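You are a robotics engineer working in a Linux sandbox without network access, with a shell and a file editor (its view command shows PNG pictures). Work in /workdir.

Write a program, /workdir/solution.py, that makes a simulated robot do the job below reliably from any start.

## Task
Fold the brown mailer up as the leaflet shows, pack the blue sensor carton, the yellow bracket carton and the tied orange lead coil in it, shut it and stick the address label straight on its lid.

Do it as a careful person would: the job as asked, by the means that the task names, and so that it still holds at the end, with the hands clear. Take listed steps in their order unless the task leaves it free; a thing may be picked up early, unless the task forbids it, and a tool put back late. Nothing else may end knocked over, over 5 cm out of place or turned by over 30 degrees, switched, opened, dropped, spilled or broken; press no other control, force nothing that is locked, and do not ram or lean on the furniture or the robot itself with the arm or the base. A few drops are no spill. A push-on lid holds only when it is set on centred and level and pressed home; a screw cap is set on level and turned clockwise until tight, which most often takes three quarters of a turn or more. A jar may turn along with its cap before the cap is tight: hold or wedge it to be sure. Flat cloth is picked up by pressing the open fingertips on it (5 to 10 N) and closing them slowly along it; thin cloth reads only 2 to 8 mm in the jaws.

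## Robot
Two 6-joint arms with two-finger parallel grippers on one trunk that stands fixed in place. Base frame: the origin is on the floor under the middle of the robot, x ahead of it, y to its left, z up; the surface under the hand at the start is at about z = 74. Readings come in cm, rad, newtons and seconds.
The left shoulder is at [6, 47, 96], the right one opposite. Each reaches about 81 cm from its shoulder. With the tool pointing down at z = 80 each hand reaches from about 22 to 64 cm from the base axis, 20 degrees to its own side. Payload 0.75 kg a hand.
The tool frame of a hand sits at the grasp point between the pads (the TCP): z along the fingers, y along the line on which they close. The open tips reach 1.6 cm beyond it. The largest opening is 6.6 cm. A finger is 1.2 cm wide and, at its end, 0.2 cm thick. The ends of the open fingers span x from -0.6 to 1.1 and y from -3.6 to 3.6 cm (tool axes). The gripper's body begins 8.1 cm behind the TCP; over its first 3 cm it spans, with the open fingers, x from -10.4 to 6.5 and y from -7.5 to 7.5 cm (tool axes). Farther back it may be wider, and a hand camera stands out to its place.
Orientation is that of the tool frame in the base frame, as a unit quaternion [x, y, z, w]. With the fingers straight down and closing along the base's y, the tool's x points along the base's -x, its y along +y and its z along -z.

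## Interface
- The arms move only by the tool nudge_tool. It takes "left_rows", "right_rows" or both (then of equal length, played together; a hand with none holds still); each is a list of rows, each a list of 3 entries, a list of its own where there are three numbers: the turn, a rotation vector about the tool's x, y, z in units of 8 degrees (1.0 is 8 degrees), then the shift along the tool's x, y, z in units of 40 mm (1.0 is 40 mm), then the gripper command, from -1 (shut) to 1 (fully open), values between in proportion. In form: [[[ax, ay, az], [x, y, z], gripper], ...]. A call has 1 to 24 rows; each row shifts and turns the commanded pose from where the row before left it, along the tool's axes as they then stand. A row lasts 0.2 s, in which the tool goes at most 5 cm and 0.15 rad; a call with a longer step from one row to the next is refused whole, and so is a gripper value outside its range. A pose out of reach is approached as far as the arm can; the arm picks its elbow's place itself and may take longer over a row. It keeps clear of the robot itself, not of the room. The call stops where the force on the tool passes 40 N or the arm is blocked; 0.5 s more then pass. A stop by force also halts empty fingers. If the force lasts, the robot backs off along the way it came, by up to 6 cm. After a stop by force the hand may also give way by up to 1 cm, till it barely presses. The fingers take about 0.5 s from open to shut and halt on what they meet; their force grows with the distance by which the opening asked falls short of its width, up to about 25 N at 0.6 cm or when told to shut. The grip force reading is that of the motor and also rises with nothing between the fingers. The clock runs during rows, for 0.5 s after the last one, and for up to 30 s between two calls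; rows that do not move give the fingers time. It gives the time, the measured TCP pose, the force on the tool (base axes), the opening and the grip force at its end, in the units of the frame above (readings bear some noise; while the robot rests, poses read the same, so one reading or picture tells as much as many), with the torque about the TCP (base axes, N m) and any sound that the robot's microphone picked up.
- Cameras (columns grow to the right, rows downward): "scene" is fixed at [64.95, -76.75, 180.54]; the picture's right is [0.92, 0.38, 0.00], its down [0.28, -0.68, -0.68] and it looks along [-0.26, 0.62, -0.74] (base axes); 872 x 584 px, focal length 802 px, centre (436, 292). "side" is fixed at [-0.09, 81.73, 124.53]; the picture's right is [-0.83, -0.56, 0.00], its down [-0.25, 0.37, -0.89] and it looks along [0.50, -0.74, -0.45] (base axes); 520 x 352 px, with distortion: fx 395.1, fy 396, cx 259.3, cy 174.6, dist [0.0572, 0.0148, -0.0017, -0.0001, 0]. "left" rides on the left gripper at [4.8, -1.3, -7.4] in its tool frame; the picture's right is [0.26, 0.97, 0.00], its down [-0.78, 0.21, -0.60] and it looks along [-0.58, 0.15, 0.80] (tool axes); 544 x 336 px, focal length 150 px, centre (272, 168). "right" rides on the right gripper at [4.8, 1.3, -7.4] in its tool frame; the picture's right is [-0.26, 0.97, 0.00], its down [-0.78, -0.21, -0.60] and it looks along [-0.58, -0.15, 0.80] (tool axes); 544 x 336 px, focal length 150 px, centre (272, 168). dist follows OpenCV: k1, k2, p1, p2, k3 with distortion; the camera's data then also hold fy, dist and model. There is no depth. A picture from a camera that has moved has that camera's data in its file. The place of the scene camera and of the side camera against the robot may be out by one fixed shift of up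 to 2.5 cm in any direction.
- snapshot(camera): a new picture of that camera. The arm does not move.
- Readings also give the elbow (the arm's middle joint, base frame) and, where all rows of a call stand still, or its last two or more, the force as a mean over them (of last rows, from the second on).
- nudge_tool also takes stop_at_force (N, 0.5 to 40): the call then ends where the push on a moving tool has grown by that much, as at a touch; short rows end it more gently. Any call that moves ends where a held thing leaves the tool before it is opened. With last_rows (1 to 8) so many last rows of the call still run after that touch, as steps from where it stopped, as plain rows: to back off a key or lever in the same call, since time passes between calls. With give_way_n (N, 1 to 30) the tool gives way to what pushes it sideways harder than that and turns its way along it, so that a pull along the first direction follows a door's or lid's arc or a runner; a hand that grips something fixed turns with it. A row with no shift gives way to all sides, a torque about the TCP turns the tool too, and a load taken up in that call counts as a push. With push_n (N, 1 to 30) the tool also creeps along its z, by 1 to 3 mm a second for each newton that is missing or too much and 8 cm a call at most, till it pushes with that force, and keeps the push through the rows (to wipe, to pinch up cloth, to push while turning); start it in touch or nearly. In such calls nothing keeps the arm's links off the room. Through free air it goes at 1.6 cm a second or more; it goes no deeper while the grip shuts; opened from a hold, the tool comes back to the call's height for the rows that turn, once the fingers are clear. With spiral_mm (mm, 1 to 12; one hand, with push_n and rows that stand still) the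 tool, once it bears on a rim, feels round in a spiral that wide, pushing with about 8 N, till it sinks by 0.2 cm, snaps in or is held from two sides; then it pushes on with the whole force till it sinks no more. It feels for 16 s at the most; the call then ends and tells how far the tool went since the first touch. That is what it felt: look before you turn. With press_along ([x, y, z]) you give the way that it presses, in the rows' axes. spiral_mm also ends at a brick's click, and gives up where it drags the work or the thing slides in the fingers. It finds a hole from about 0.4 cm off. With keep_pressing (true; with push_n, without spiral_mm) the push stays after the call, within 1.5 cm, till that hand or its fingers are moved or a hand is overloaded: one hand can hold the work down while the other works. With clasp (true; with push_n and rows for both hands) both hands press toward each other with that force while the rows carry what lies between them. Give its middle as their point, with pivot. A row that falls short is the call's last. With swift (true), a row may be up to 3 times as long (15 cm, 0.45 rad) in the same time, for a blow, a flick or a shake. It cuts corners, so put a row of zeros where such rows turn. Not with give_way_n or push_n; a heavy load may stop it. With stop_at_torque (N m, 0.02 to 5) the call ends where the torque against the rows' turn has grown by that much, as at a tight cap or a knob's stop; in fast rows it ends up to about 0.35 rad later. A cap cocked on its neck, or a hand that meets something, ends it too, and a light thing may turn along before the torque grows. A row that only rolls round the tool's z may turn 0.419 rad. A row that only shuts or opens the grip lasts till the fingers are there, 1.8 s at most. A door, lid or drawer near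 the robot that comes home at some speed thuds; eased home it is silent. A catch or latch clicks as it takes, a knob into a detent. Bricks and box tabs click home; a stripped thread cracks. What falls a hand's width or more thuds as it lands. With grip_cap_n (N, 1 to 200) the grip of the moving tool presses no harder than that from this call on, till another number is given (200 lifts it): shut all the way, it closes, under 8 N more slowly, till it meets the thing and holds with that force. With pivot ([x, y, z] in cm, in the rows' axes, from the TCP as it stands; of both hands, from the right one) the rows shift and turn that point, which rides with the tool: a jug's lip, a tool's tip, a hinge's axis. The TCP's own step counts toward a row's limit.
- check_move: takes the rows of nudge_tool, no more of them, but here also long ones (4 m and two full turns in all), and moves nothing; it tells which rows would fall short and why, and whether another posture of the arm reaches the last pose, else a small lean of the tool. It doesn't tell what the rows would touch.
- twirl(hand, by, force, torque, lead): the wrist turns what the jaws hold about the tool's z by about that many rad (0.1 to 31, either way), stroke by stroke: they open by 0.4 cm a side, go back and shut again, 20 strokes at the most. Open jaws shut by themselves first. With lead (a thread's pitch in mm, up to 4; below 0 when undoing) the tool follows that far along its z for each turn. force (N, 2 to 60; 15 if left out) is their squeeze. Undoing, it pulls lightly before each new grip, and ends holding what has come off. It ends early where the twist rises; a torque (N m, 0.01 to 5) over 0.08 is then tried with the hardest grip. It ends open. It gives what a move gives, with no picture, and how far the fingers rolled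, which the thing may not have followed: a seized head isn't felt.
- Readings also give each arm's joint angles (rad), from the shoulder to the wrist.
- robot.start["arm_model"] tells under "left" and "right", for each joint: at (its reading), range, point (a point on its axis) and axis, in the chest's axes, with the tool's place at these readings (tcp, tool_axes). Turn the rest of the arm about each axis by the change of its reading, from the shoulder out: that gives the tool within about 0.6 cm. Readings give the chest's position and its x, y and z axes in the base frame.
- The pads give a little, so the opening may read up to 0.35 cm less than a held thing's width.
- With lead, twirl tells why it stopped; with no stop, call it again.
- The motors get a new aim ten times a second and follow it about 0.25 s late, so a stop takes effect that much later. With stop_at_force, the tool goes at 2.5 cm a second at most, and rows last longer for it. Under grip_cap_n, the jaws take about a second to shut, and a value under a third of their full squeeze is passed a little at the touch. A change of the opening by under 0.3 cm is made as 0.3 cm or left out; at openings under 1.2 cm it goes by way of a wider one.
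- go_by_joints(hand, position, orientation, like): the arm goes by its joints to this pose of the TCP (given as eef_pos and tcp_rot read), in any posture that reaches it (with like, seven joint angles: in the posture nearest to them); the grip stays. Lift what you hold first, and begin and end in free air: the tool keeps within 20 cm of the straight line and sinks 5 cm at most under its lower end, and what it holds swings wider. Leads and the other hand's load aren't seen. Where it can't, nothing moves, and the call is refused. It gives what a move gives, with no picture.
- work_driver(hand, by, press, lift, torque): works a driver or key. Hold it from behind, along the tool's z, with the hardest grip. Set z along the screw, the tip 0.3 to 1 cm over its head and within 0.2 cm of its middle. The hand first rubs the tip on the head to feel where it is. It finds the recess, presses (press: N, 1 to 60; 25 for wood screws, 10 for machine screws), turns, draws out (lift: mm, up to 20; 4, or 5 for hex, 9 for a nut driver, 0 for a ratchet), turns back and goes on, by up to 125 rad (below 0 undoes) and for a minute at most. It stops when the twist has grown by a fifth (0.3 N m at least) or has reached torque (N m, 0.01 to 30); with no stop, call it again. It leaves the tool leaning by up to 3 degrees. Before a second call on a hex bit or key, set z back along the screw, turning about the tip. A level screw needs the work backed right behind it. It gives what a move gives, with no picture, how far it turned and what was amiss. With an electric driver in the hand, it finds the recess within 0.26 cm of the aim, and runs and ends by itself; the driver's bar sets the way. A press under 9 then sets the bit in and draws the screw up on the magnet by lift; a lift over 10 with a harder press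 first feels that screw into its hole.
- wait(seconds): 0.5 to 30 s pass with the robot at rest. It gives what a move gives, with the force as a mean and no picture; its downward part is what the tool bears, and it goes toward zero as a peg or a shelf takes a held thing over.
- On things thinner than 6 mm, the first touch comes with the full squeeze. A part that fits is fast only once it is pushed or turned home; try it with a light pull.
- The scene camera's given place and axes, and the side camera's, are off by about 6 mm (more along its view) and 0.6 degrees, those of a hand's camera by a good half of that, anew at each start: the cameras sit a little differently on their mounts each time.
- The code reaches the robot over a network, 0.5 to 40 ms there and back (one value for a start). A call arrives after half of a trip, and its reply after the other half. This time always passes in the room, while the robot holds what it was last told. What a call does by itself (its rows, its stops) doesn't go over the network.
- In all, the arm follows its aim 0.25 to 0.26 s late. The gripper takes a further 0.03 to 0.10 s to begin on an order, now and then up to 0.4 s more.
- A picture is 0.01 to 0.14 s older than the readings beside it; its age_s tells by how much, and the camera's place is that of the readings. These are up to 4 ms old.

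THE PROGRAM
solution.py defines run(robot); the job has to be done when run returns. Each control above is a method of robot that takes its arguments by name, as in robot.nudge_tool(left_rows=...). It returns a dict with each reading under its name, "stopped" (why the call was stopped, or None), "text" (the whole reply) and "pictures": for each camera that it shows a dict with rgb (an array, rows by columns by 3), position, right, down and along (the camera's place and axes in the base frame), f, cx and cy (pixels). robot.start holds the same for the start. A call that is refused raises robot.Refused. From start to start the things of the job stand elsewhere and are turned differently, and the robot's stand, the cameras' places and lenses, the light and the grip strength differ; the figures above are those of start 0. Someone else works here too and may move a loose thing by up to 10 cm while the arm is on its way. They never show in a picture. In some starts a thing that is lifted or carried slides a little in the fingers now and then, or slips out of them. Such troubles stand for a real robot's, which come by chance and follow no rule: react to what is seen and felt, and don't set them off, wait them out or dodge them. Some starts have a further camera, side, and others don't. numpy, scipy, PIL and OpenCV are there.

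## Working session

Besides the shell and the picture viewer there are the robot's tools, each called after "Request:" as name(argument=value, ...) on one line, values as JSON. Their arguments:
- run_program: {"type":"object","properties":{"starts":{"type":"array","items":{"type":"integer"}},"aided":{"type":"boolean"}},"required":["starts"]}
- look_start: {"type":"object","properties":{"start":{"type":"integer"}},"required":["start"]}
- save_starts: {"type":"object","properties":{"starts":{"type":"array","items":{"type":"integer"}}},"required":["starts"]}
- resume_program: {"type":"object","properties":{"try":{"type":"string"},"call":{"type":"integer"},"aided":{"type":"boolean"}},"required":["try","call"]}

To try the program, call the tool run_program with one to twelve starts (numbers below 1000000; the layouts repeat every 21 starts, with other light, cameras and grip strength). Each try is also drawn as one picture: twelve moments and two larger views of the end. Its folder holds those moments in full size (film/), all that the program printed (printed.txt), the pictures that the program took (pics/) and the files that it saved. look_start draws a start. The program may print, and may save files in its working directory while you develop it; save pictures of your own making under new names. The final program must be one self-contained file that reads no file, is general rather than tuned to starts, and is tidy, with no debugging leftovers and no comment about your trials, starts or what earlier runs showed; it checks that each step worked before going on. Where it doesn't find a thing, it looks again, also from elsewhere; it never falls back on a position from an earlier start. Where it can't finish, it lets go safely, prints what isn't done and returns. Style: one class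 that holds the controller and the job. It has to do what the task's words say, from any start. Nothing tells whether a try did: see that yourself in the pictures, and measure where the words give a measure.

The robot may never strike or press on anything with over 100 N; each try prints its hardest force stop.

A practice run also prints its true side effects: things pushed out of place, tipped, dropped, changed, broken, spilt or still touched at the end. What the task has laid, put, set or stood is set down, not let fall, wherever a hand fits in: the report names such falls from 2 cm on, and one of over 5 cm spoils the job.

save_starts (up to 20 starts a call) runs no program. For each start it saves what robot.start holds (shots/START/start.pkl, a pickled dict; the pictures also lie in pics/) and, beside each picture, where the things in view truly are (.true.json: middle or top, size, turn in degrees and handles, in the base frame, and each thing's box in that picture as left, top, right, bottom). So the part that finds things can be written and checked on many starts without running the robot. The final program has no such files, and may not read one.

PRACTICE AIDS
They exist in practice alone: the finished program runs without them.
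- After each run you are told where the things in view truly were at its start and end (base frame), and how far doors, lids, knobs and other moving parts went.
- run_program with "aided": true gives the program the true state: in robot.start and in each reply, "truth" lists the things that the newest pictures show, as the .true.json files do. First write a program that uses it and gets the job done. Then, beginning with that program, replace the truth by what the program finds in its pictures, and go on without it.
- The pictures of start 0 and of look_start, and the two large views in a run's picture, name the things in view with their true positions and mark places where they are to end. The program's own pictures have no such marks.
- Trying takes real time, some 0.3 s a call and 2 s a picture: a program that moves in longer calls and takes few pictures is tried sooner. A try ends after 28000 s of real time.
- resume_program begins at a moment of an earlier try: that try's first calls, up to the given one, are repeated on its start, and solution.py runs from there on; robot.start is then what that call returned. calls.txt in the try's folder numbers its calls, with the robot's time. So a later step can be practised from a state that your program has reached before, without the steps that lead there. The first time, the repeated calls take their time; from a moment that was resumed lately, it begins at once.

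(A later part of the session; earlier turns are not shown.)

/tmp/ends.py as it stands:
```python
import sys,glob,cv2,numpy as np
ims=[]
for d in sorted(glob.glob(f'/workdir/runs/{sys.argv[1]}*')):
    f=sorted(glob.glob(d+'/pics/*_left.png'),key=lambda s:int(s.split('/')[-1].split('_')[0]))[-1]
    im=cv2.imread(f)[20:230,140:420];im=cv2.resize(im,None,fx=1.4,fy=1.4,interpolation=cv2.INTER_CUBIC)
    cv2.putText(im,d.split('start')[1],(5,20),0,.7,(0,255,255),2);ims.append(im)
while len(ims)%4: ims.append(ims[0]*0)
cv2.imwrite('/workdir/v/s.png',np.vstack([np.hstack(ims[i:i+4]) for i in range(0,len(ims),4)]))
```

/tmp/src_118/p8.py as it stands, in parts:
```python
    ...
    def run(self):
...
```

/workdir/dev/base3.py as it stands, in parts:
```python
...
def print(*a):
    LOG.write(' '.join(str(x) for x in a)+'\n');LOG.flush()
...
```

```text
truly, parts that move: brown mailer right back ear turns from 90 (shut) to 0 (open) degrees: 0 at the start, -74.9 to 150.6 on the way, 89.5 at the end; brown mailer left inner wall turns from 90 (shut) to 0 (open) degrees: 0 at the start, 0 to 110.5 on the way, 87.3 at the end; brown mailer right outer wall turns from 90 (shut) to 0 (open) degrees: -0 at the start, -4.8 to 90.5 on the way, 89.5 at the end; brown mailer back wall turns from 90 (shut) to 0 (open) degrees: -0 at the start, -0 to 161.2 on the way, 91.1 at the end; brown mailer right wall top turns from 90 (shut) to 0 (open) degrees: 0 at the start, -0.3 to 98.2 on the way, 94.4 at the end; brown mailer left wall top turns from 90 (shut) to 0 (open) degrees: 0 at the start, -0.5 to 98 on the way, 92 at the end; brown mailer right lid wing turns from 90 (shut) to 0 (open) degrees: 0 at the start, 0 to 93.6 on the way, 88.9 at the end; brown mailer right inner wall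 turns from 90 (shut) to 0 (open) degrees: 0 at the start, 0 to 109.8 on the way, 84.9 at the end
The mailer is folded, packed, shut and labelled.

start 128: the program ran to its end; ended at 902 s after 483 calls; force stops 0; side effects: none; picture: runs/119_start128/film.png
truly, at the start (base frame, cm): brown mailer middle [28.4, -0.5, 74.1], turned -95.0 degrees; blue sensor carton middle [46.9, 26.8, 74.9], turned 80.0 degrees; brown mailer inside top [28.8, -0.5, 74.3], turned -95.0 degrees; yellow bracket carton middle [34.3, 39.0, 74.9], turned -135.0 degrees; tied orange lead coil middle [54.5, 24.2, 74.8], turned -119.0 degrees; address label middle [30.8, -34.5, 81.5], turned -102.0 degrees; brown mailer right back ear middle [35.7, -12.7, 74.1], turned to 0.0 degrees (shut 90.0, open 0.0); brown mailer right outer wall middle [27.3, -12.7, 74.1], turned to -0.0 degrees (shut 90.0, open 0.0); brown mailer back wall middle [36.9, -1.2, 74.1], turned to -0.0 degrees (shut 90.0, open 0.0); brown mailer right wall top middle [27.0, -15.9, 74.1], turned to 0.0 degrees (shut 90.0, open 0.0); brown mailer right lid wing middle [44.4, -12.3, 74.1], turned to 0.0 degrees (shut 90.0, open 0.0); brown mailer right inner wall middle [26.7, -19.1, 74.1], turned to 0.0 degrees (shut 90.0, open 0.0); brown mailer lid middle [45.3, -2.0, 74.1], turned to -0.0 degrees (shut 90.0, open 0.0); brown mailer right front ear middle [19.0, -11.1, 74.1], turned to -0.0 degrees (shut 90.0, open 0.0); brown mailer front wall middle [19.9, 0.3, 74.1], turned to 0.0 degrees (shut 90.0, open 0.0); brown mailer left inner wall middle [30.1, 18.1, 74.1], turned to 0.0 degrees (shut 90.0, open 0.0)
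truly, at the end (base frame, cm): brown mailer middle [39.9, 4.0, 74.1], turned -86.0 degrees; blue sensor carton middle [40.4, 9.7, 75.2], turned -177.0 degrees; brown mailer inside top [40.3, 4.0, 74.3], turned -86.0 degrees; yellow bracket carton middle [41.5, 5.0, 75.2], turned -175.0 degrees; tied orange lead coil middle [39.0, -1.5, 75.1], turned -107.0 degrees; address label middle [40.4, 1.8, 79.9], turned -89.0 degrees; brown mailer left wall top middle [39.4, 13.0, 79.9], turned to 92.2 degrees (shut 90.0, open 0.0); label feeder middle [35.0, -35.5, 77.7], turned -102.0 degrees; brown mailer right wall top middle [40.5, -5.0, 79.9], turned to 94.2 degrees (shut 90.0, open 0.0); brown mailer left front ear middle [36.2, 12.8, 76.9], turned to 89.5 degrees (shut 90.0, open 0.0); brown mailer left outer wall middle [39.3, 13.4, 77.1], turned to 89.5 degrees (shut 90.0, open 0.0); brown mailer left lid wing middle [39.5, 12.2, 77.6], turned to 88.9 degrees (shut 90.0, open 0.0); brown mailer left inner wall middle [39.4, 12.6, 77.1], turned to 87.1 degrees (shut 90.0, open 0.0); brown mailer right front ear middle [37.3, -5.2, 76.9], turned to 89.5 degrees (shut 90.0, open 0.0); brown mailer right outer wall middle [40.5, -5.3, 77.1], turned to 89.6 degrees (shut 90.0, open 0.0); brown mailer left back ear middle [42.5, 13.2, 76.9], turned to 89.5 degrees (shut 90.0, open 0.0)
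truly, parts that move: brown mailer right back ear turns from 90 (shut) to 0 (open) degrees: 0 at the start, -75 to 147.2 on the way, 89.5 at the end; brown mailer right outer wall turns from 90 (shut) to 0 (open) degrees: -0 at the start, -6.4 to 90.5 on the way, 89.6 at the end; brown mailer back wall turns from 90 (shut) to 0 (open) degrees: -0 at the start, -0.1 to 161.2 on the way, 91.1 at the end; brown mailer right wall top turns from 90 (shut) to 0 (open) degrees: 0 at the start, -0.3 to 99.1 on the way, 94.2 at the end; brown mailer right lid wing turns from 90 (shut) to 0 (open) degrees: 0 at the start, 0 to 93.1 on the way, 88.4 at the end; brown mailer right inner wall turns from 90 (shut) to 0 (open) degrees: 0 at the start, 0 to 110.2 on the way, 85.6 at the end; brown mailer lid turns from 90 (shut) to 0 (open) degrees: -0 at the start, -0.7 to 91.4 on the way, 91.4 at the end; brown mailer right front ear turns from 90 (shut) to 0 (open) degrees: -0 at the start, -35.4 to 152 on the way, 89.5 at the end
The mailer is folded, packed, shut and labelled.

start 129: the program ran to its end; ended at 923 s after 499 calls; force stops 0; side effects: none; picture: runs/119_start129/film.png
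truly, at the start (base frame, cm): brown mailer middle [41.2, -1.1, 74.1], turned 37.0 degrees; blue sensor carton middle [43.8, 39.7, 74.9], turned -19.0 degrees; brown mailer inside top [40.9, -0.8, 74.3], turned 37.0 degrees; yellow bracket carton middle [26.4, 31.4, 74.9], turned -159.0 degrees; tied orange lead coil middle [45.8, 26.0, 74.8], turned -19.0 degrees; address label middle [34.9, -35.6, 81.5], turned -73.0 degrees; brown mailer left outer wall middle [31.3, -8.4, 74.1], turned to -0.0 degrees (shut 90.0, open 0.0); brown mailer left wall top middle [28.7, -10.3, 74.1], turned to 0.0 degrees (shut 90.0, open 0.0); brown mailer left front ear middle [37.0, -14.7, 74.1], turned to -0.0 degrees (shut 90.0, open 0.0); brown mailer left back ear middle [26.9, -1.2, 74.1], turned to 0.0 degrees (shut 90.0, open 0.0); brown mailer left inner wall middle [26.2, -12.2, 74.1], turned to 0.0 degrees (shut 90.0, open 0.0); brown mailer front wall middle [46.2, -7.9, 74.1], turned to 0.0 degrees (shut 90.0, open 0.0); brown mailer back wall middle [36.0, 5.8, 74.1], turned to -0.0 degrees (shut 90.0, open 0.0); brown mailer left lid wing middle [22.7, 6.5, 74.1], turned to 0.0 degrees (shut 90.0, open 0.0); brown mailer lid middle [31.1, 12.5, 74.1], turned to -0.0 degrees (shut 90.0, open 0.0); brown mailer right lid wing middle [39.3, 18.8, 74.1], turned to 0.0 degrees (shut 90.0, open 0.0)
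truly, at the end (base frame, cm): brown mailer middle [40.3, 3.6, 74.1], turned -86.0 degrees; blue sensor carton middle [40.6, 9.4, 75.2], turned 4.0 degrees; brown mailer inside top [40.7, 3.6, 74.3], turned -86.0 degrees; yellow bracket carton middle [41.8, 4.4, 75.2], turned 2.0 degrees; tied orange lead coil middle [39.3, -1.6, 75.1], turned 34.0 degrees; address label middle [40.7, 1.8, 79.9], turned -88.0 degrees; label feeder middle [39.0, -34.3, 77.7], turned -73.0 degrees; brown mailer left wall top middle [39.7, 12.6, 79.9], turned to 92.0 degrees (shut 90.0, open 0.0); brown mailer right wall top middle [40.8, -5.4, 79.9], turned to 93.6 degrees (shut 90.0, open 0.0); brown mailer left front ear middle [36.5, 12.4, 76.9], turned to 89.5 degrees (shut 90.0, open 0.0); brown mailer left outer wall middle [39.7, 13.0, 77.1], turned to 89.5 degrees (shut 90.0, open 0.0); brown mailer right front ear middle [37.6, -5.6, 76.9], turned to 89.5 degrees (shut 90.0, open 0.0); brown mailer left lid wing middle [39.8, 11.9, 77.6], turned to 88.9 degrees (shut 90.0, open 0.0); brown mailer left inner wall middle [39.7, 12.2, 77.1], turned to 87.3 degrees (shut 90.0, open 0.0); brown mailer right outer wall middle [40.8, -5.7, 77.1], turned to 89.5 degrees (shut 90.0, open 0.0); brown mailer right lid wing middle [40.8, -4.6, 77.6], turned to 88.9 degrees (shut 90.0, open 0.0)
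truly, parts that move: brown mailer left outer wall turns from 90 (shut) to 0 (open) degrees: -0 at the start, -0.5 to 90.5 on the way, 89.5 at the end; brown mailer left wall top turns from 90 (shut) to 0 (open) degrees: 0 at the start, -0.5 to 98.5 on the way, 92 at the end; brown mailer left front ear turns from 90 (shut) to 0 (open) degrees: -0 at the start, -41.4 to 153.3 on the way, 89.5 at the end; brown mailer left back ear turns from 90 (shut) to 0 (open) degrees: 0 at the start, -73 to 150.1 on the way, 89.5 at the end; brown mailer left inner wall turns from 90 (shut) to 0 (open) degrees: 0 at the start, 0 to 109.3 on the way, 87.3 at the end; brown mailer front wall turns from 90 (shut) to 0 (open) degrees: 0 at the start, 0 to 89.9 on the way, 89.3 at the end; brown mailer back wall turns from 90 (shut) to 0 (open) degrees: -0 at the start, -0.1 to 161.1 on the way, 91.1 at the end; brown mailer left lid wing turns from 90 (shut) to 0 (open) degrees: 0 at the start, -0.1 to 92.9 on the way, 88.9 at the end
The mailer is folded, packed, shut and labelled.

start 130: the program ran to its end; ended at 862 s after 455 calls; force stops 0; side effects: none; picture: runs/119_start130/film.png
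truly, at the start (base frame, cm): brown mailer middle [35.2, -10.3, 74.1], turned -16.0 degrees; blue sensor carton middle [40.1, 26.8, 74.9], turned -122.0 degrees; brown mailer inside top [35.3, -9.9, 74.3], turned -16.0 degrees; yellow bracket carton middle [24.9, 23.8, 74.9], turned 37.0 degrees; tied orange lead coil middle [41.9, 36.5, 74.8], turned 47.0 degrees; address label middle [31.3, -39.9, 81.5], turned -71.0 degrees; brown mailer tuck flap middle [41.9, 13.7, 74.1], turned to -0.0 degrees (shut 90.0, open 0.0); brown mailer back wall middle [37.5, -2.1, 74.1], turned to -0.0 degrees (shut 90.0, open 0.0); brown mailer front wall middle [32.9, -18.5, 74.1], turned to 0.0 degrees (shut 90.0, open 0.0); brown mailer left outer wall middle [23.4, -7.0, 74.1], turned to -0.0 degrees (shut 90.0, open 0.0); brown mailer left lid wing middle [29.8, 8.9, 74.1], turned to 0.0 degrees (shut 90.0, open 0.0); brown mailer left back ear middle [26.4, 0.9, 74.1], turned to 0.0 degrees (shut 90.0, open 0.0); brown mailer left front ear middle [21.9, -15.4, 74.1], turned to -0.0 degrees (shut 90.0, open 0.0); brown mailer lid middle [39.7, 6.0, 74.1], turned to -0.0 degrees (shut 90.0, open 0.0); brown mailer left wall top middle [20.3, -6.2, 74.1], turned to -0.0 degrees (shut 90.0, open 0.0); brown mailer right outer wall middle [47.0, -13.6, 74.1], turned to -0.0 degrees (shut 90.0, open 0.0)
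truly, at the end (base frame, cm): brown mailer middle [39.9, 3.7, 74.1], turned -89.0 degrees; blue sensor carton middle [40.5, 9.4, 75.2], turned 0.0 degrees; brown mailer inside top [40.3, 3.7, 74.3], turned -89.0 degrees; yellow bracket carton middle [41.4, 4.5, 75.2], turned -180.0 degrees; tied orange lead coil middle [38.3, -1.6, 75.1], turned 133.0 degrees; address label middle [40.2, 1.3, 79.9], turned -92.0 degrees; brown mailer left wall top middle [39.7, 12.7, 79.9], turned to 92.3 degrees (shut 90.0, open 0.0); brown mailer right wall top middle [40.0, -5.3, 79.9], turned to 93.7 degrees (shut 90.0, open 0.0); brown mailer left front ear middle [36.5, 12.6, 76.9], turned to 89.5 degrees (shut 90.0, open 0.0); label feeder middle [35.3, -38.5, 77.7], turned -71.0 degrees; brown mailer left outer wall middle [39.7, 13.0, 77.1], turned to 89.5 degrees (shut 90.0, open 0.0); brown mailer left lid wing middle [39.8, 11.9, 77.6], turned to 88.9 degrees (shut 90.0, open 0.0); brown mailer left inner wall middle [39.7, 12.3, 77.1], turned to 87.0 degrees (shut 90.0, open 0.0); brown mailer right front ear middle [36.8, -5.4, 76.9], turned to 89.5 degrees (shut 90.0, open 0.0); brown mailer left back ear middle [42.8, 12.7, 76.9], turned to 89.5 degrees (shut 90.0, open 0.0); brown mailer right outer wall middle [40.0, -5.7, 77.1], turned to 89.5 degrees (shut 90.0, open 0.0)
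truly, parts that move: brown mailer tuck flap turns from 90 (shut) to 0 (open) degrees: -0 at the start, -0 to 123.6 on the way, 88.3 at the end; brown mailer back wall turns from 90 (shut) to 0 (open) degrees: -0 at the start, -0.1 to 161.2 on the way, 91.1 at the end; brown mailer front wall turns from 90 (shut) to 0 (open) degrees: 0 at the start, 0 to 150.2 on the way, 89.3 at the end; brown mailer left outer wall turns from 90 (shut) to 0 (open) degrees: -0 at the start, -0.3 to 90.5 on the way, 89.5 at the end; brown mailer left lid wing turns from 90 (shut) to 0 (open) degrees: 0 at the start, -0.1 to 94.3 on the way, 88.9 at the end; brown mailer left back ear turns from 90 (shut) to 0 (open) degrees: 0 at the start, -73.1 to 145.2 on the way, 89.5 at the end; brown mailer left front ear turns from 90 (shut) to 0 (open) degrees: -0 at the start, -42.9 to 158 on the way, 89.5 at the end; brown mailer lid turns from 90 (shut) to 0 (open) degrees: -0 at the start, -0.6 to 91.3 on the way, 91.3 at the end
The mailer is folded, packed, shut and labelled.

start 131: the program ran to its end; ended at 864 s after 443 calls; force stops 0; side effects: none; picture: runs/119_start131/film.png
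truly, at the start (base frame, cm): brown mailer middle [40.8, -11.2, 74.1], turned -16.0 degrees; blue sensor carton middle [58.3, 40.4, 74.9], turned -104.0 degrees; brown mailer inside top [40.9, -10.8, 74.3], turned -16.0 degrees; yellow bracket carton middle [45.6, 24.3, 74.9], turned -60.0 degrees; tied orange lead coil middle [56.2, 21.6, 74.8], turned -106.0 degrees; address label middle [47.0, -37.1, 81.5], turned -84.0 degrees; brown mailer left front ear middle [27.5, -16.2, 74.1], turned to -0.0 degrees (shut 90.0, open 0.0); brown mailer front wall middle [38.5, -19.4, 74.1], turned to 0.0 degrees (shut 90.0, open 0.0); brown mailer left outer wall middle [29.1, -7.9, 74.1], turned to -0.0 degrees (shut 90.0, open 0.0); brown mailer left lid wing middle [35.6, 8.0, 74.1], turned to 0.0 degrees (shut 90.0, open 0.0); brown mailer tuck flap middle [47.7, 12.8, 74.1], turned to -0.0 degrees (shut 90.0, open 0.0); brown mailer left wall top middle [25.9, -7.0, 74.1], turned to -0.0 degrees (shut 90.0, open 0.0); brown mailer left inner wall middle [22.9, -6.1, 74.1], turned to -0.0 degrees (shut 90.0, open 0.0); brown mailer lid middle [45.5, 5.1, 74.1], turned to -0.0 degrees (shut 90.0, open 0.0); brown mailer left back ear middle [32.1, 0.0, 74.1], turned to 0.0 degrees (shut 90.0, open 0.0); brown mailer back wall middle [43.2, -3.0, 74.1], turned to -0.0 degrees (shut 90.0, open 0.0)
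truly, at the end (base frame, cm): brown mailer middle [39.8, 2.8, 74.1], turned -89.0 degrees; blue sensor carton middle [40.8, 8.6, 75.2], turned 180.0 degrees; brown mailer inside top [40.2, 2.8, 74.3], turned -89.0 degrees; yellow bracket carton middle [41.6, 3.7, 75.2], turned 3.0 degrees; tied orange lead coil middle [38.9, -2.3, 75.1], turned -14.0 degrees; address label middle [40.3, 0.6, 79.9], turned -90.0 degrees; brown mailer left wall top middle [39.6, 11.9, 79.9], turned to 92.5 degrees (shut 90.0, open 0.0); brown mailer right wall top middle [40.0, -6.2, 79.9], turned to 94.8 degrees (shut 90.0, open 0.0); brown mailer left front ear middle [36.4, 11.8, 76.9], turned to 89.5 degrees (shut 90.0, open 0.0); brown mailer left outer wall middle [39.6, 12.2, 77.1], turned to 89.5 degrees (shut 90.0, open 0.0); brown mailer right front ear middle [36.8, -6.2, 76.9], turned to 89.5 degrees (shut 90.0, open 0.0); brown mailer left lid wing middle [39.7, 11.1, 77.6], turned to 88.9 degrees (shut 90.0, open 0.0); brown mailer left inner wall middle [39.6, 11.5, 77.1], turned to 86.8 degrees (shut 90.0, open 0.0); brown mailer right outer wall middle [40.0, -6.5, 77.1], turned to 89.5 degrees (shut 90.0, open 0.0); brown mailer right lid wing middle [40.0, -5.4, 77.6], turned to 88.9 degrees (shut 90.0, open 0.0); brown mailer right inner wall middle [40.0, -5.8, 77.0], turned to 84.5 degrees (shut 90.0, open 0.0)
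truly, parts that move: brown mailer left front ear turns from 90 (shut) to 0 (open) degrees: -0 at the start, -43.6 to 156.8 on the way, 89.5 at the end; brown mailer front wall turns from 90 (shut) to 0 (open) degrees: 0 at the start, 0 to 149.5 on the way, 89.3 at the end; brown mailer left outer wall turns from 90 (shut) to 0 (open) degrees: -0 at the start, -0.2 to 90.5 on the way, 89.5 at the end; brown mailer left lid wing turns from 90 (shut) to 0 (open) degrees: 0 at the start, 0 to 94.1 on the way, 88.9 at the end; brown mailer tuck flap turns from 90 (shut) to 0 (open) degrees: -0 at the start, -0.6 to 125.2 on the way, 88.3 at the end; brown mailer left wall top turns from 90 (shut) to 0 (open) degrees: -0 at the start, -0.4 to 98.9 on the way, 92.5 at the end; brown mailer left inner wall turns from 90 (shut) to 0 (open) degrees: -0 at the start, -0 to 103.7 on the way, 86.8 at the end; brown mailer lid turns from 90 (shut) to 0 (open) degrees: -0 at the start, -0.8 to 91.3 on the way, 91.3 at the end
The mailer is folded, packed, shut and labelled.

start 132: the program ran to its end; ended at 900 s after 480 calls; force stops 0; side effects: none; picture: runs/119_start132/film.png
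truly, at the start (base frame, cm): brown mailer middle [33.7, -5.8, 74.1], turned -97.0 degrees; blue sensor carton middle [43.8, 23.5, 74.9], turned -107.0 degrees; brown mailer inside top [34.1, -5.9, 74.3], turned -97.0 degrees; yellow bracket carton middle [54.9, 23.2, 74.9], turned 51.0 degrees; tied orange lead coil middle [35.3, 25.4, 74.8], turned -4.0 degrees; address label middle [48.7, -37.6, 81.5], turned -74.0 degrees; brown mailer left inner wall middle [36.1, 12.7, 74.1], turned to 0.0 degrees (shut 90.0, open 0.0); brown mailer left wall top middle [35.7, 9.6, 74.1], turned to 0.0 degrees (shut 90.0, open 0.0); brown mailer left outer wall middle [35.3, 6.3, 74.1], turned to -0.0 degrees (shut 90.0, open 0.0); brown mailer left front ear middle [26.9, 6.7, 74.1], turned to -0.0 degrees (shut 90.0, open 0.0); brown mailer front wall middle [25.3, -4.7, 74.1], turned to 0.0 degrees (shut 90.0, open 0.0); brown mailer left back ear middle [43.6, 4.5, 74.1], turned to 0.0 degrees (shut 90.0, open 0.0); brown mailer right front ear middle [23.9, -16.1, 74.1], turned to -0.0 degrees (shut 90.0, open 0.0); brown mailer right outer wall middle [32.2, -18.0, 74.1], turned to -0.0 degrees (shut 90.0, open 0.0); brown mailer right wall top middle [31.8, -21.2, 74.1], turned to 0.0 degrees (shut 90.0, open 0.0); brown mailer back wall middle [42.2, -6.9, 74.1], turned to -0.0 degrees (shut 90.0, open 0.0)
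truly, at the end (base frame, cm): brown mailer middle [39.9, 2.9, 74.1], turned -91.0 degrees; blue sensor carton middle [40.9, 8.7, 75.2], turned -1.0 degrees; brown mailer inside top [40.3, 2.9, 74.3], turned -91.0 degrees; yellow bracket carton middle [41.8, 3.8, 75.2], turned 178.0 degrees; tied orange lead coil middle [38.6, -2.0, 75.1], turned 85.0 degrees; address label middle [40.2, 0.9, 79.9], turned -91.0 degrees; brown mailer right wall top middle [39.8, -6.1, 79.9], turned to 94.2 degrees (shut 90.0, open 0.0); brown mailer left wall top middle [40.0, 11.9, 79.9], turned to 92.2 degrees (shut 90.0, open 0.0); brown mailer right front ear middle [36.6, -6.1, 76.9], turned to 89.5 degrees (shut 90.0, open 0.0); brown mailer left front ear middle [36.8, 12.0, 76.9], turned to 89.5 degrees (shut 90.0, open 0.0); brown mailer right outer wall middle [39.8, -6.4, 77.1], turned to 89.5 degrees (shut 90.0, open 0.0); brown mailer left outer wall middle [40.0, 12.3, 77.1], turned to 89.5 degrees (shut 90.0, open 0.0); brown mailer right lid wing middle [39.9, -5.3, 77.6], turned to 88.9 degrees (shut 90.0, open 0.0); brown mailer right inner wall middle [39.8, -5.7, 77.1], turned to 85.1 degrees (shut 90.0, open 0.0); brown mailer left lid wing middle [40.1, 11.2, 77.6], turned to 88.9 degrees (shut 90.0, open 0.0); brown mailer left inner wall middle [40.0, 11.6, 77.1], turned to 87.0 degrees (shut 90.0, open 0.0)
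truly, parts that move: brown mailer left inner wall turns from 90 (shut) to 0 (open) degrees: 0 at the start, 0 to 109.9 on the way, 87 at the end; brown mailer left wall top turns from 90 (shut) to 0 (open) degrees: 0 at the start, -0.4 to 98.6 on the way, 92.2 at the end; brown mailer left outer wall turns from 90 (shut) to 0 (open) degrees: -0 at the start, -0.1 to 90.5 on the way, 89.5 at the end; brown mailer left front ear turns from 90 (shut) to 0 (open) degrees: -0 at the start, -40.3 to 155.1 on the way, 89.5 at the end; brown mailer front wall turns from 90 (shut) to 0 (open) degrees: 0 at the start, 0 to 149.3 on the way, 89.3 at the end; brown mailer left back ear turns from 90 (shut) to 0 (open) degrees: 0 at the start, -71.8 to 143.3 on the way, 89.5 at the end; brown mailer right front ear turns from 90 (shut) to 0 (open) degrees: -0 at the start, -31.8 to 152.1 on the way, 89.5 at the end; brown mailer right outer wall turns from 90 (shut) to 0 (open) degrees: -0 at the start, -5.9 to 90.5 on the way, 89.5 at the end
The mailer is folded, packed, shut and labelled.

start 133: the program ran to its end; ended at 885 s after 450 calls; force stops 0; side effects: none; picture: runs/119_start133/film.png
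truly, at the start (base frame, cm): brown mailer middle [37.7, -5.7, 74.1], turned -111.0 degrees; blue sensor carton middle [66.7, 36.6, 74.9], turned 103.0 degrees; brown mailer inside top [38.1, -5.8, 74.3], turned -111.0 degrees; yellow bracket carton middle [36.2, 25.1, 74.9], turned -84.0 degrees; tied orange lead coil middle [58.0, 23.5, 74.8], turned 89.0 degrees; address label middle [51.3, -37.9, 81.5], turned -57.0 degrees; brown mailer front wall middle [29.8, -2.6, 74.1], turned to 0.0 degrees (shut 90.0, open 0.0); brown mailer right outer wall middle [33.2, -17.1, 74.1], turned to -0.0 degrees (shut 90.0, open 0.0); brown mailer right front ear middle [25.7, -13.3, 74.1], turned to -0.0 degrees (shut 90.0, open 0.0); brown mailer right wall top middle [32.0, -20.1, 74.1], turned to 0.0 degrees (shut 90.0, open 0.0); brown mailer back wall middle [45.7, -8.8, 74.1], turned to -0.0 degrees (shut 90.0, open 0.0); brown mailer right back ear middle [41.3, -19.4, 74.1], turned to 0.0 degrees (shut 90.0, open 0.0); brown mailer right inner wall middle [30.9, -23.1, 74.1], turned to 0.0 degrees (shut 90.0, open 0.0); brown mailer left outer wall middle [42.2, 5.7, 74.1], turned to -0.0 degrees (shut 90.0, open 0.0); brown mailer left front ear middle [34.0, 8.1, 74.1], turned to -0.0 degrees (shut 90.0, open 0.0); brown mailer left back ear middle [49.7, 1.9, 74.1], turned to 0.0 degrees (shut 90.0, open 0.0)
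truly, at the end (base frame, cm): brown mailer middle [40.3, 3.1, 74.1], turned -89.0 degrees; blue sensor carton middle [41.1, 9.1, 75.2], turned 180.0 degrees; brown mailer inside top [40.7, 3.1, 74.3], turned -89.0 degrees; yellow bracket carton middle [42.0, 4.0, 75.2], turned 2.0 degrees; tied orange lead coil middle [39.1, -2.1, 75.1], turned 166.0 degrees; address label middle [40.4, 1.3, 79.9], turned -89.0 degrees; brown mailer left wall top middle [40.1, 12.1, 79.9], turned to 92.2 degrees (shut 90.0, open 0.0); brown mailer right wall top middle [40.5, -5.9, 79.9], turned to 93.9 degrees (shut 90.0, open 0.0); brown mailer left front ear middle [36.9, 12.0, 76.9], turned to 89.5 degrees (shut 90.0, open 0.0); brown mailer left outer wall middle [40.1, 12.4, 77.1], turned to 89.5 degrees (shut 90.0, open 0.0); brown mailer right front ear middle [37.3, -6.0, 76.9], turned to 89.5 degrees (shut 90.0, open 0.0); brown mailer left lid wing middle [40.1, 11.3, 77.6], turned to 88.9 degrees (shut 90.0, open 0.0); brown mailer right outer wall middle [40.5, -6.3, 77.1], turned to 89.5 degrees (shut 90.0, open 0.0); brown mailer left inner wall middle [40.1, 11.7, 77.1], turned to 87.1 degrees (shut 90.0, open 0.0); brown mailer right lid wing middle [40.5, -5.2, 77.6], turned to 88.9 degrees (shut 90.0, open 0.0); brown mailer right inner wall middle [40.5, -5.6, 77.1], turned to 85.4 degrees (shut 90.0, open 0.0)
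truly, parts that move: brown mailer front wall turns from 90 (shut) to 0 (open) degrees: 0 at the start, 0 to 90 on the way, 89.3 at the end; brown mailer right outer wall turns from 90 (shut) to 0 (open) degrees: -0 at the start, -5.8 to 90.4 on the way, 89.5 at the end; brown mailer right front ear turns from 90 (shut) to 0 (open) degrees: -0 at the start, -31.4 to 152.2 on the way, 89.5 at the end; brown mailer right wall top turns from 90 (shut) to 0 (open) degrees: 0 at the start, -0.3 to 99 on the way, 93.9 at the end; brown mailer back wall turns from 90 (shut) to 0 (open) degrees: -0 at the start, -0.2 to 161.2 on the way, 91.1 at the end; brown mailer right back ear turns from 90 (shut) to 0 (open) degrees: 0 at the start, -74.9 to 147.8 on the way, 89.5 at the end; brown mailer right inner wall turns from 90 (shut) to 0 (open) degrees: 0 at the start, 0 to 109.9 on the way, 85.4 at the end; brown mailer left outer wall turns from 90 (shut) to 0 (open) degrees: -0 at the start, -0.2 to 90.4 on the way, 89.5 at the end
The mailer is folded, packed, shut and labelled.

start 134: the program ran to its end; ended at 928 s after 502 calls; force stops 0; side effects: none; picture: runs/119_start134/film.png
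truly, at the start (base frame, cm): brown mailer middle [43.7, 4.2, 74.1], turned 131.0 degrees; blue sensor carton middle [34.3, 42.3, 74.9], turned -66.0 degrees; brown mailer inside top [43.4, 3.9, 74.3], turned 131.0 degrees; yellow bracket carton middle [37.7, 27.5, 74.9], turned 40.0 degrees; tied orange lead coil middle [60.7, 24.9, 74.8], turned -113.0 degrees; address label middle [46.5, -34.1, 81.5], turned -91.0 degrees; brown mailer lid middle [30.9, -6.9, 74.1], turned to -0.0 degrees (shut 90.0, open 0.0); brown mailer back wall middle [37.2, -1.4, 74.1], turned to -0.0 degrees (shut 90.0, open 0.0); brown mailer left lid wing middle [37.5, -14.7, 74.1], turned to 0.0 degrees (shut 90.0, open 0.0); brown mailer tuck flap middle [24.8, -12.1, 74.1], turned to -0.0 degrees (shut 90.0, open 0.0); brown mailer left back ear middle [44.8, -10.0, 74.1], turned to 0.0 degrees (shut 90.0, open 0.0); brown mailer right lid wing middle [24.0, 0.9, 74.1], turned to 0.0 degrees (shut 90.0, open 0.0); brown mailer right back ear middle [29.8, 7.4, 74.1], turned to 0.0 degrees (shut 90.0, open 0.0); brown mailer right front ear middle [42.6, 18.4, 74.1], turned to -0.0 degrees (shut 90.0, open 0.0); brown mailer left outer wall middle [51.7, -5.1, 74.1], turned to -0.0 degrees (shut 90.0, open 0.0); brown mailer right inner wall middle [31.5, 18.3, 74.1], turned to 0.0 degrees (shut 90.0, open 0.0)
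truly, at the end (base frame, cm): brown mailer middle [40.1, 3.7, 74.1], turned -89.0 degrees; blue sensor carton middle [40.8, 9.4, 75.2], turned 179.0 degrees; brown mailer inside top [40.5, 3.7, 74.3], turned -89.0 degrees; yellow bracket carton middle [41.9, 4.8, 75.2], turned 178.0 degrees; tied orange lead coil middle [38.7, -0.8, 75.1], turned -42.0 degrees; address label middle [40.2, 1.9, 79.9], turned -90.0 degrees; brown mailer left wall top middle [39.9, 12.7, 79.9], turned to 92.0 degrees (shut 90.0, open 0.0); brown mailer right wall top middle [40.3, -5.3, 79.9], turned to 94.4 degrees (shut 90.0, open 0.0); brown mailer left front ear middle [36.7, 12.6, 76.9], turned to 89.5 degrees (shut 90.0, open 0.0); brown mailer left outer wall middle [39.9, 13.1, 77.1], turned to 89.5 degrees (shut 90.0, open 0.0); brown mailer right front ear middle [37.1, -5.4, 76.9], turned to 89.5 degrees (shut 90.0, open 0.0); brown mailer left lid wing middle [39.9, 11.9, 77.6], turned to 88.9 degrees (shut 90.0, open 0.0); brown mailer left inner wall middle [39.9, 12.3, 77.1], turned to 87.3 degrees (shut 90.0, open 0.0); brown mailer right outer wall middle [40.3, -5.6, 77.1], turned to 89.5 degrees (shut 90.0, open 0.0); brown mailer right lid wing middle [40.3, -4.5, 77.6], turned to 88.9 degrees (shut 90.0, open 0.0); brown mailer right inner wall middle [40.3, -4.9, 77.0], turned to 84.9 degrees (shut 90.0, open 0.0)
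truly, parts that move: brown mailer lid turns from 90 (shut) to 0 (open) degrees: -0 at the start, -1.2 to 91.4 on the way, 91.3 at the end; brown mailer back wall turns from 90 (shut) to 0 (open) degrees: -0 at the start, -0 to 161.1 on the way, 91.1 at the end; brown mailer left lid wing turns from 90 (shut) to 0 (open) degrees: 0 at the start, -0.2 to 93.3 on the way, 88.9 at the end; brown mailer tuck flap turns from 90 (shut) to 0 (open) degrees: -0 at the start, -0.4 to 123.5 on the way, 88.2 at the end; brown mailer left back ear turns from 90 (shut) to 0 (open) degrees: 0 at the start, -73.1 to 144.6 on the way, 89.5 at the end; brown mailer right lid wing turns from 90 (shut) to 0 (open) degrees: 0 at the start, 0 to 96.3 on the way, 88.9 at the end; brown mailer right back ear turns from 90 (shut) to 0 (open) degrees: 0 at the start, -74.4 to 148.1 on the way, 89.5 at the end; brown mailer right front ear turns from 90 (shut) to 0 (open) degrees: -0 at the start, -36.1 to 155.6 on the way, 89.5 at the end
The mailer is folded, packed, shut and labelled.

start 135: the program ran to its end; ended at 885 s after 461 calls; force stops 0; side effects: none; picture: runs/119_start135/film.png
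truly, at the start (base frame, cm): brown mailer middle [32.3, -4.0, 74.1], turned -114.0 degrees; blue sensor carton middle [31.6, 21.5, 74.9], turned -28.0 degrees; brown mailer inside top [32.6, -4.2, 74.3], turned -114.0 degrees; yellow bracket carton middle [51.6, 22.8, 74.9], turned 116.0 degrees; tied orange lead coil middle [28.8, 35.4, 74.8], turned -8.0 degrees; address label middle [42.0, -32.5, 81.5], turned -91.0 degrees; brown mailer back wall middle [40.1, -7.5, 74.1], turned to -0.0 degrees (shut 90.0, open 0.0); brown mailer right outer wall middle [27.3, -15.2, 74.1], turned to -0.0 degrees (shut 90.0, open 0.0); brown mailer front wall middle [24.5, -0.6, 74.1], turned to 0.0 degrees (shut 90.0, open 0.0); brown mailer right back ear middle [35.4, -17.9, 74.1], turned to 0.0 degrees (shut 90.0, open 0.0); brown mailer right wall top middle [26.0, -18.2, 74.1], turned to 0.0 degrees (shut 90.0, open 0.0); brown mailer left outer wall middle [37.2, 7.2, 74.1], turned to -0.0 degrees (shut 90.0, open 0.0); brown mailer left back ear middle [44.6, 3.1, 74.1], turned to 0.0 degrees (shut 90.0, open 0.0); brown mailer lid middle [47.8, -10.8, 74.1], turned to -0.0 degrees (shut 90.0, open 0.0); brown mailer right front ear middle [19.9, -11.1, 74.1], turned to -0.0 degrees (shut 90.0, open 0.0); brown mailer left inner wall middle [39.8, 13.1, 74.1], turned to 0.0 degrees (shut 90.0, open 0.0)
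truly, at the end (base frame, cm): brown mailer middle [39.4, 3.0, 74.1], turned -88.0 degrees; blue sensor carton middle [39.9, 8.5, 75.2], turned -178.0 degrees; brown mailer inside top [39.8, 3.0, 74.3], turned -88.0 degrees; yellow bracket carton middle [41.1, 3.8, 75.2], turned -177.0 degrees; tied orange lead coil middle [38.0, -2.2, 75.1], turned 145.0 degrees; address label middle [39.5, 0.9, 79.9], turned -89.0 degrees; brown mailer left wall top middle [39.1, 12.0, 79.9], turned to 92.2 degrees (shut 90.0, open 0.0); brown mailer right wall top middle [39.7, -6.1, 79.9], turned to 94.8 degrees (shut 90.0, open 0.0); brown mailer left front ear middle [35.9, 11.9, 76.9], turned to 89.5 degrees (shut 90.0, open 0.0); brown mailer left outer wall middle [39.1, 12.3, 77.1], turned to 89.5 degrees (shut 90.0, open 0.0); brown mailer left lid wing middle [39.1, 11.2, 77.6], turned to 88.9 degrees (shut 90.0, open 0.0); label feeder middle [46.3, -32.6, 77.7], turned -91.0 degrees; brown mailer left inner wall middle [39.1, 11.6, 77.1], turned to 87.1 degrees (shut 90.0, open 0.0); brown mailer right front ear middle [36.5, -6.1, 76.9], turned to 89.5 degrees (shut 90.0, open 0.0); brown mailer left back ear middle [42.2, 12.1, 76.9], turned to 89.5 degrees (shut 90.0, open 0.0); brown mailer right outer wall middle [39.7, -6.4, 77.1], turned to 89.5 degrees (shut 90.0, open 0.0)
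truly, parts that move: brown mailer back wall turns from 90 (shut) to 0 (open) degrees: -0 at the start, -0 to 161.3 on the way, 91.1 at the end; brown mailer right outer wall turns from 90 (shut) to 0 (open) degrees: -0 at the start, -7 to 90.5 on the way, 89.5 at the end; brown mailer front wall turns from 90 (shut) to 0 (open) degrees: 0 at the start, 0 to 149.6 on the way, 89.3 at the end; brown mailer right back ear turns from 90 (shut) to 0 (open) degrees: 0 at the start, -75 to 146.9 on the way, 89.5 at the end; brown mailer right wall top turns from 90 (shut) to 0 (open) degrees: 0 at the start, -0.3 to 98.5 on the way, 94.8 at the end; brown mailer left outer wall turns from 90 (shut) to 0 (open) degrees: -0 at the start, -0.2 to 90.5 on the way, 89.5 at the end; brown mailer left back ear turns from 90 (shut) to 0 (open) degrees: 0 at the start, -72.3 to 147.4 on the way, 89.5 at the end; brown mailer lid turns from 90 (shut) to 0 (open) degrees: -0 at the start, -1.3 to 91.3 on the way, 91.3 at the end
The mailer is folded, packed, shut and labelled.
```

```bash
cd /workdir; python3 /tmp/ends.py 119; cmp solution.py runs/119_start135/solution.py && echo same; cat > /tmp/fw.py <<'EOF'
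import sys,glob
for d in sorted(glob.glob('/workdir/runs/11[89]_*')):
    L=[l.split() for l in open(d+'/calls.txt')]
    print(d[-8:],len(L),'waits at',[l[1] for l in L if l[3]=='wait'], 'joints',sum(l[3]=='go_by_joints' for l in L))
EOF
python3 /tmp/fw.py
```

```text
same
start115 480 waits at ['254.7', '353.6', '389.8', '405.9', '435.8', '451.9', '705.2'] joints 4
start116 456 waits at ['236.7', '335.3', '371.3', '387.4', '416.8', '432.9', '674.0'] joints 4
start117 459 waits at ['239.9', '338.5', '374.0', '390.1', '418.9', '434.9', '684.3'] joints 4
start118 441 waits at ['196.4', '294.6', '331.1', '347.1', '375.9', '391.9', '647.8'] joints 4
start119 429 waits at ['193.6', '291.9', '328.2', '344.3', '373.2', '389.4', '647.7'] joints 4
start120 429 waits at ['195.4', '296.2', '332.7', '348.7', '377.7', '393.7', '631.1'] joints 4
start121 486 waits at ['234.9', '379.7', '416.2', '432.2', '461.9', '477.9', '716.8'] joints 3
start122 423 waits at ['185.7', '285.3', '321.5', '337.6', '366.6', '382.7', '632.5'] joints 4
start123 456 waits at ['234.4', '333.8', '370.0', '386.3', '415.5', '431.7', '681.1'] joints 5
start124 469 waits at ['243.6', '344.1', '380.5', '396.5', '425.5', '441.5', '691.5'] joints 4
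start125 453 waits at ['192.8', '292.6', '329.0', '345.1', '373.9', '389.9', '650.6'] joints 5
start126 466 waits at ['237.7', '336.4', '372.3', '388.6', '417.4', '433.5', '689.7'] joints 4
start127 438 waits at ['231.4', '326.6', '362.5', '378.5', '407.5', '423.8', '670.7'] joints 4
start128 483 waits at ['245.0', '341.6', '377.4', '393.4', '422.4', '438.4', '708.5'] joints 6
start129 499 waits at ['287.5', '388.1', '424.6', '440.7', '469.7', '485.7', '727.6'] joints 5
start130 455 waits at ['242.8', '339.9', '375.8', '391.8', '420.7', '436.6', '674.5'] joints 4
start131 443 waits at ['224.6', '325.9', '362.3', '378.7', '407.9', '424.0', '668.4'] joints 4
start132 480 waits at ['246.3', '346.4', '382.6', '398.7', '427.7', '443.7', '708.1'] joints 4
start133 450 waits at ['252.3', '349.0', '385.1', '401.2', '430.6', '446.7', '692.7'] joints 4
start134 502 waits at ['279.8', '376.3', '412.1', '428.2', '457.4', '473.6', '731.3'] joints 4
start135 461 waits at ['243.1', '342.0', '378.3', '394.5', '424.6', '440.9', '685.7'] joints 4
```

View /workdir/v/s.png

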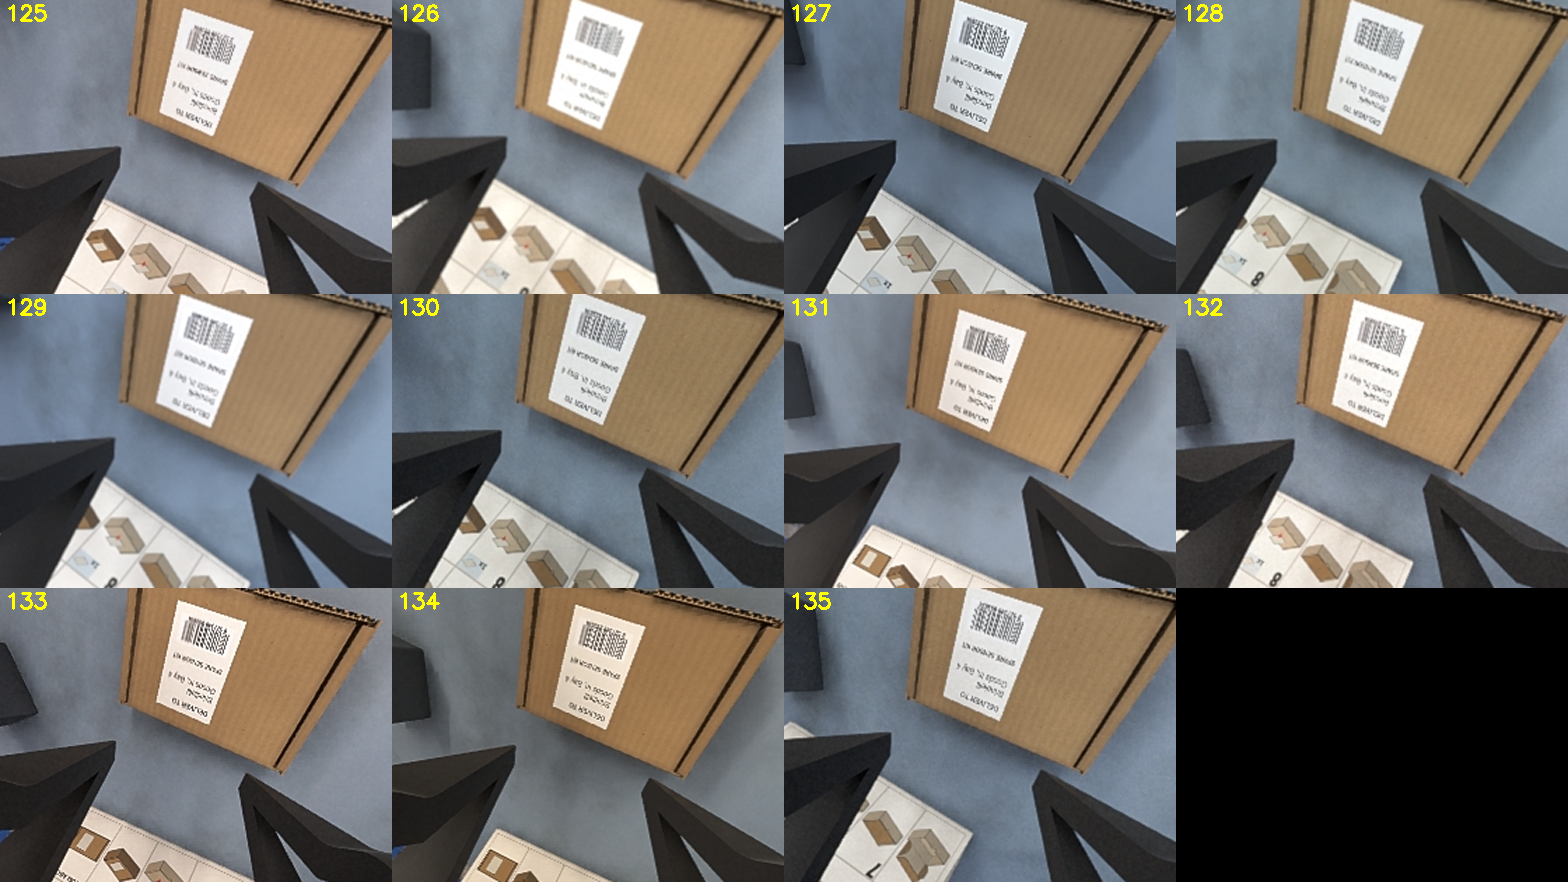

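```bash
cd /workdir; for s in 118_start121 118_start123 119_start125 119_start128 119_start129 119_start131; do echo $s $(grep go_by runs/$s/calls.txt | awk '{print $1"@"$2}'); done; awk '$2>255 && $2<345 && $4=="snapshot"' runs/118_start121/calls.txt | tr '\n' ';'; echo; ls runs/118_start120/film runs/118_start117/film runs/119_start129/film runs/119_start133/film | tr '\n' ' '; echo; for d in runs/11[89]_*; do python3 - $d <<'EOF'
import sys
L=[l.split() for l in open(sys.argv[1]+'/calls.txt')]
w=[i for i,l in enumerate(L) if l[3]=='wait']
seg=[0]+w+[len(L)]
print(sys.argv[1][-3:],[sum(l[3]=='snapshot' for l in L[a:b]) for a,b in zip(seg,seg[1:])])
EOF
done
```

```text
118_start121 1@0.9 2@1.6 188@301.2
118_start123 1@0.9 2@1.7 396@749.5 397@750.3 434@838.7
119_start125 1@0.9 2@1.6 376@717.7 377@718.4 418@760.6
119_start128 1@0.9 2@1.6 327@606.8 377@690.7 419@780.3 420@781.0
119_start129 1@0.9 2@1.6 108@168.5 438@799.0 439@799.7
119_start131 1@0.9 2@1.7 387@737.4 388@738.1
163 263.4 s snapshot;164 263.4 s snapshot;171 275.4 s snapshot;191 307.8 s snapshot;192 307.8 s snapshot;200 320.5 s snapshot;
runs/118_start117/film: 00_0s.png 01_41s.png 02_73s.png 03_98s.png 04_145s.png 05_201s.png 06_283s.png 07_401s.png 08_553s.png 09_647s.png 10_766s.png 11_880s.png  runs/118_start120/film: 00_0s.png 01_25s.png 02_70s.png 03_94s.png 04_140s.png 05_180s.png 06_261s.png 07_333s.png 08_462s.png 09_578s.png 10_757s.png 11_825s.png  runs/119_start129/film: 00_0s.png 01_40s.png 02_76s.png 03_103s.png 04_147s.png 05_204s.png 06_287s.png 07_409s.png 08_573s.png 09_676s.png 10_793s.png 11_923s.png  runs/119_start133/film: 00_0s.png 01_43s.png 02_76s.png 03_108s.png 04_157s.png 05_219s.png 06_280s.png 07_390s.png 08_539s.png 09_673s.png 10_789s.png 11_885s.png 
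115 [28, 3, 2, 0, 2, 0, 21, 11]
116 [27, 3, 2, 0, 2, 0, 21, 11]
117 [26, 3, 2, 0, 2, 0, 21, 11]
118 [24, 3, 2, 0, 2, 0, 21, 11]
119 [22, 3, 2, 0, 2, 0, 22, 11]
120 [23, 3, 2, 0, 2, 0, 21, 11]
121 [26, 6, 2, 0, 2, 0, 21, 11]
122 [22, 3, 2, 0, 2, 0, 21, 11]
123 [26, 3, 2, 0, 2, 0, 21, 11]
124 [26, 3, 2, 0, 2, 0, 21, 11]
125 [22, 3, 2, 0, 2, 0, 22, 11]
126 [27, 3, 2, 0, 2, 0, 21, 11]
127 [24, 3, 2, 0, 2, 0, 21, 11]
128 [26, 3, 2, 0, 2, 0, 23, 11]
129 [30, 3, 2, 0, 2, 0, 21, 11]
130 [26, 3, 2, 0, 2, 0, 21, 11]
131 [24, 3, 2, 0, 2, 0, 21, 11]
132 [26, 3, 2, 0, 2, 0, 24, 11]
133 [26, 3, 2, 0, 2, 0, 21, 11]
134 [31, 3, 2, 0, 2, 0, 21, 11]
135 [28, 3, 2, 0, 2, 0, 21, 11]
```

```bash
cd /workdir; cat > /tmp/sheet.py <<'EOF'
import glob,cv2,numpy as np
def pics(run,a,b):
    out=[]
    for f in sorted(glob.glob(f'/workdir/runs/{run}/pics/*_left.png'),key=lambda s:int(s.split('/')[-1].split('_')[0])):
        n=int(f.split('/')[-1].split('_')[0])
        if a<=n<=b:
            im=cv2.resize(cv2.imread(f),None,fx=.6,fy=.6,interpolation=cv2.INTER_AREA);cv2.putText(im,f'{run[-3:]}:{n}',(5,18),0,.6,(0,255,255),2);out.append(im)
    return out
def pack(run):
    L=[l.split() for l in open(f'/workdir/runs/{run}/calls.txt')]
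    w=[int(l[0]) for l in L if l[3]=='wait']
    p=pics(run,0,w[-1])
    return p
ims=pics('118_start121',165,200)[:3]
f=cv2.imread('/workdir/runs/118_start117/film/06_283s.png')
ims+=[ims[0]*0]*2
ims+=pack('119_start128')[-13:-3]+pack('119_start132')[-13:-3]
while len(ims)%5: ims.append(ims[0]*0)
cv2.imwrite('/workdir/v/s.png',np.vstack([np.hstack(ims[i:i+5]) for i in range(0,len(ims),5)]))
EOF
python3 /tmp/sheet.py; sed -n 315,345p runs/119_start128/calls.txt | tr '\n' ';'
```

```text
315 587.5 s nudge_tool;316 588.4 s nudge_tool;317 588.4 s snapshot;318 593.7 s nudge_tool;319 595.2 s nudge_tool;320 595.2 s snapshot;321 596.4 s nudge_tool;322 597.5 s nudge_tool;323 598.4 s nudge_tool;324 600.3 s nudge_tool;325 603.7 s nudge_tool;326 606.0 s nudge_tool;327 606.8 s go_by_joints;328 608.2 s nudge_tool;329 608.2 s snapshot;330 613.6 s nudge_tool;331 616.3 s nudge_tool;332 617.8 s nudge_tool;333 617.8 s snapshot;334 619.0 s nudge_tool;335 620.1 s nudge_tool;336 621.0 s nudge_tool;337 623.2 s nudge_tool;338 628.5 s nudge_tool;339 633.0 s nudge_tool;340 633.0 s snapshot;341 634.5 s nudge_tool;342 635.7 s nudge_tool;343 636.6 s nudge_tool;344 637.5 s nudge_tool;345 638.4 s nudge_tool;
```

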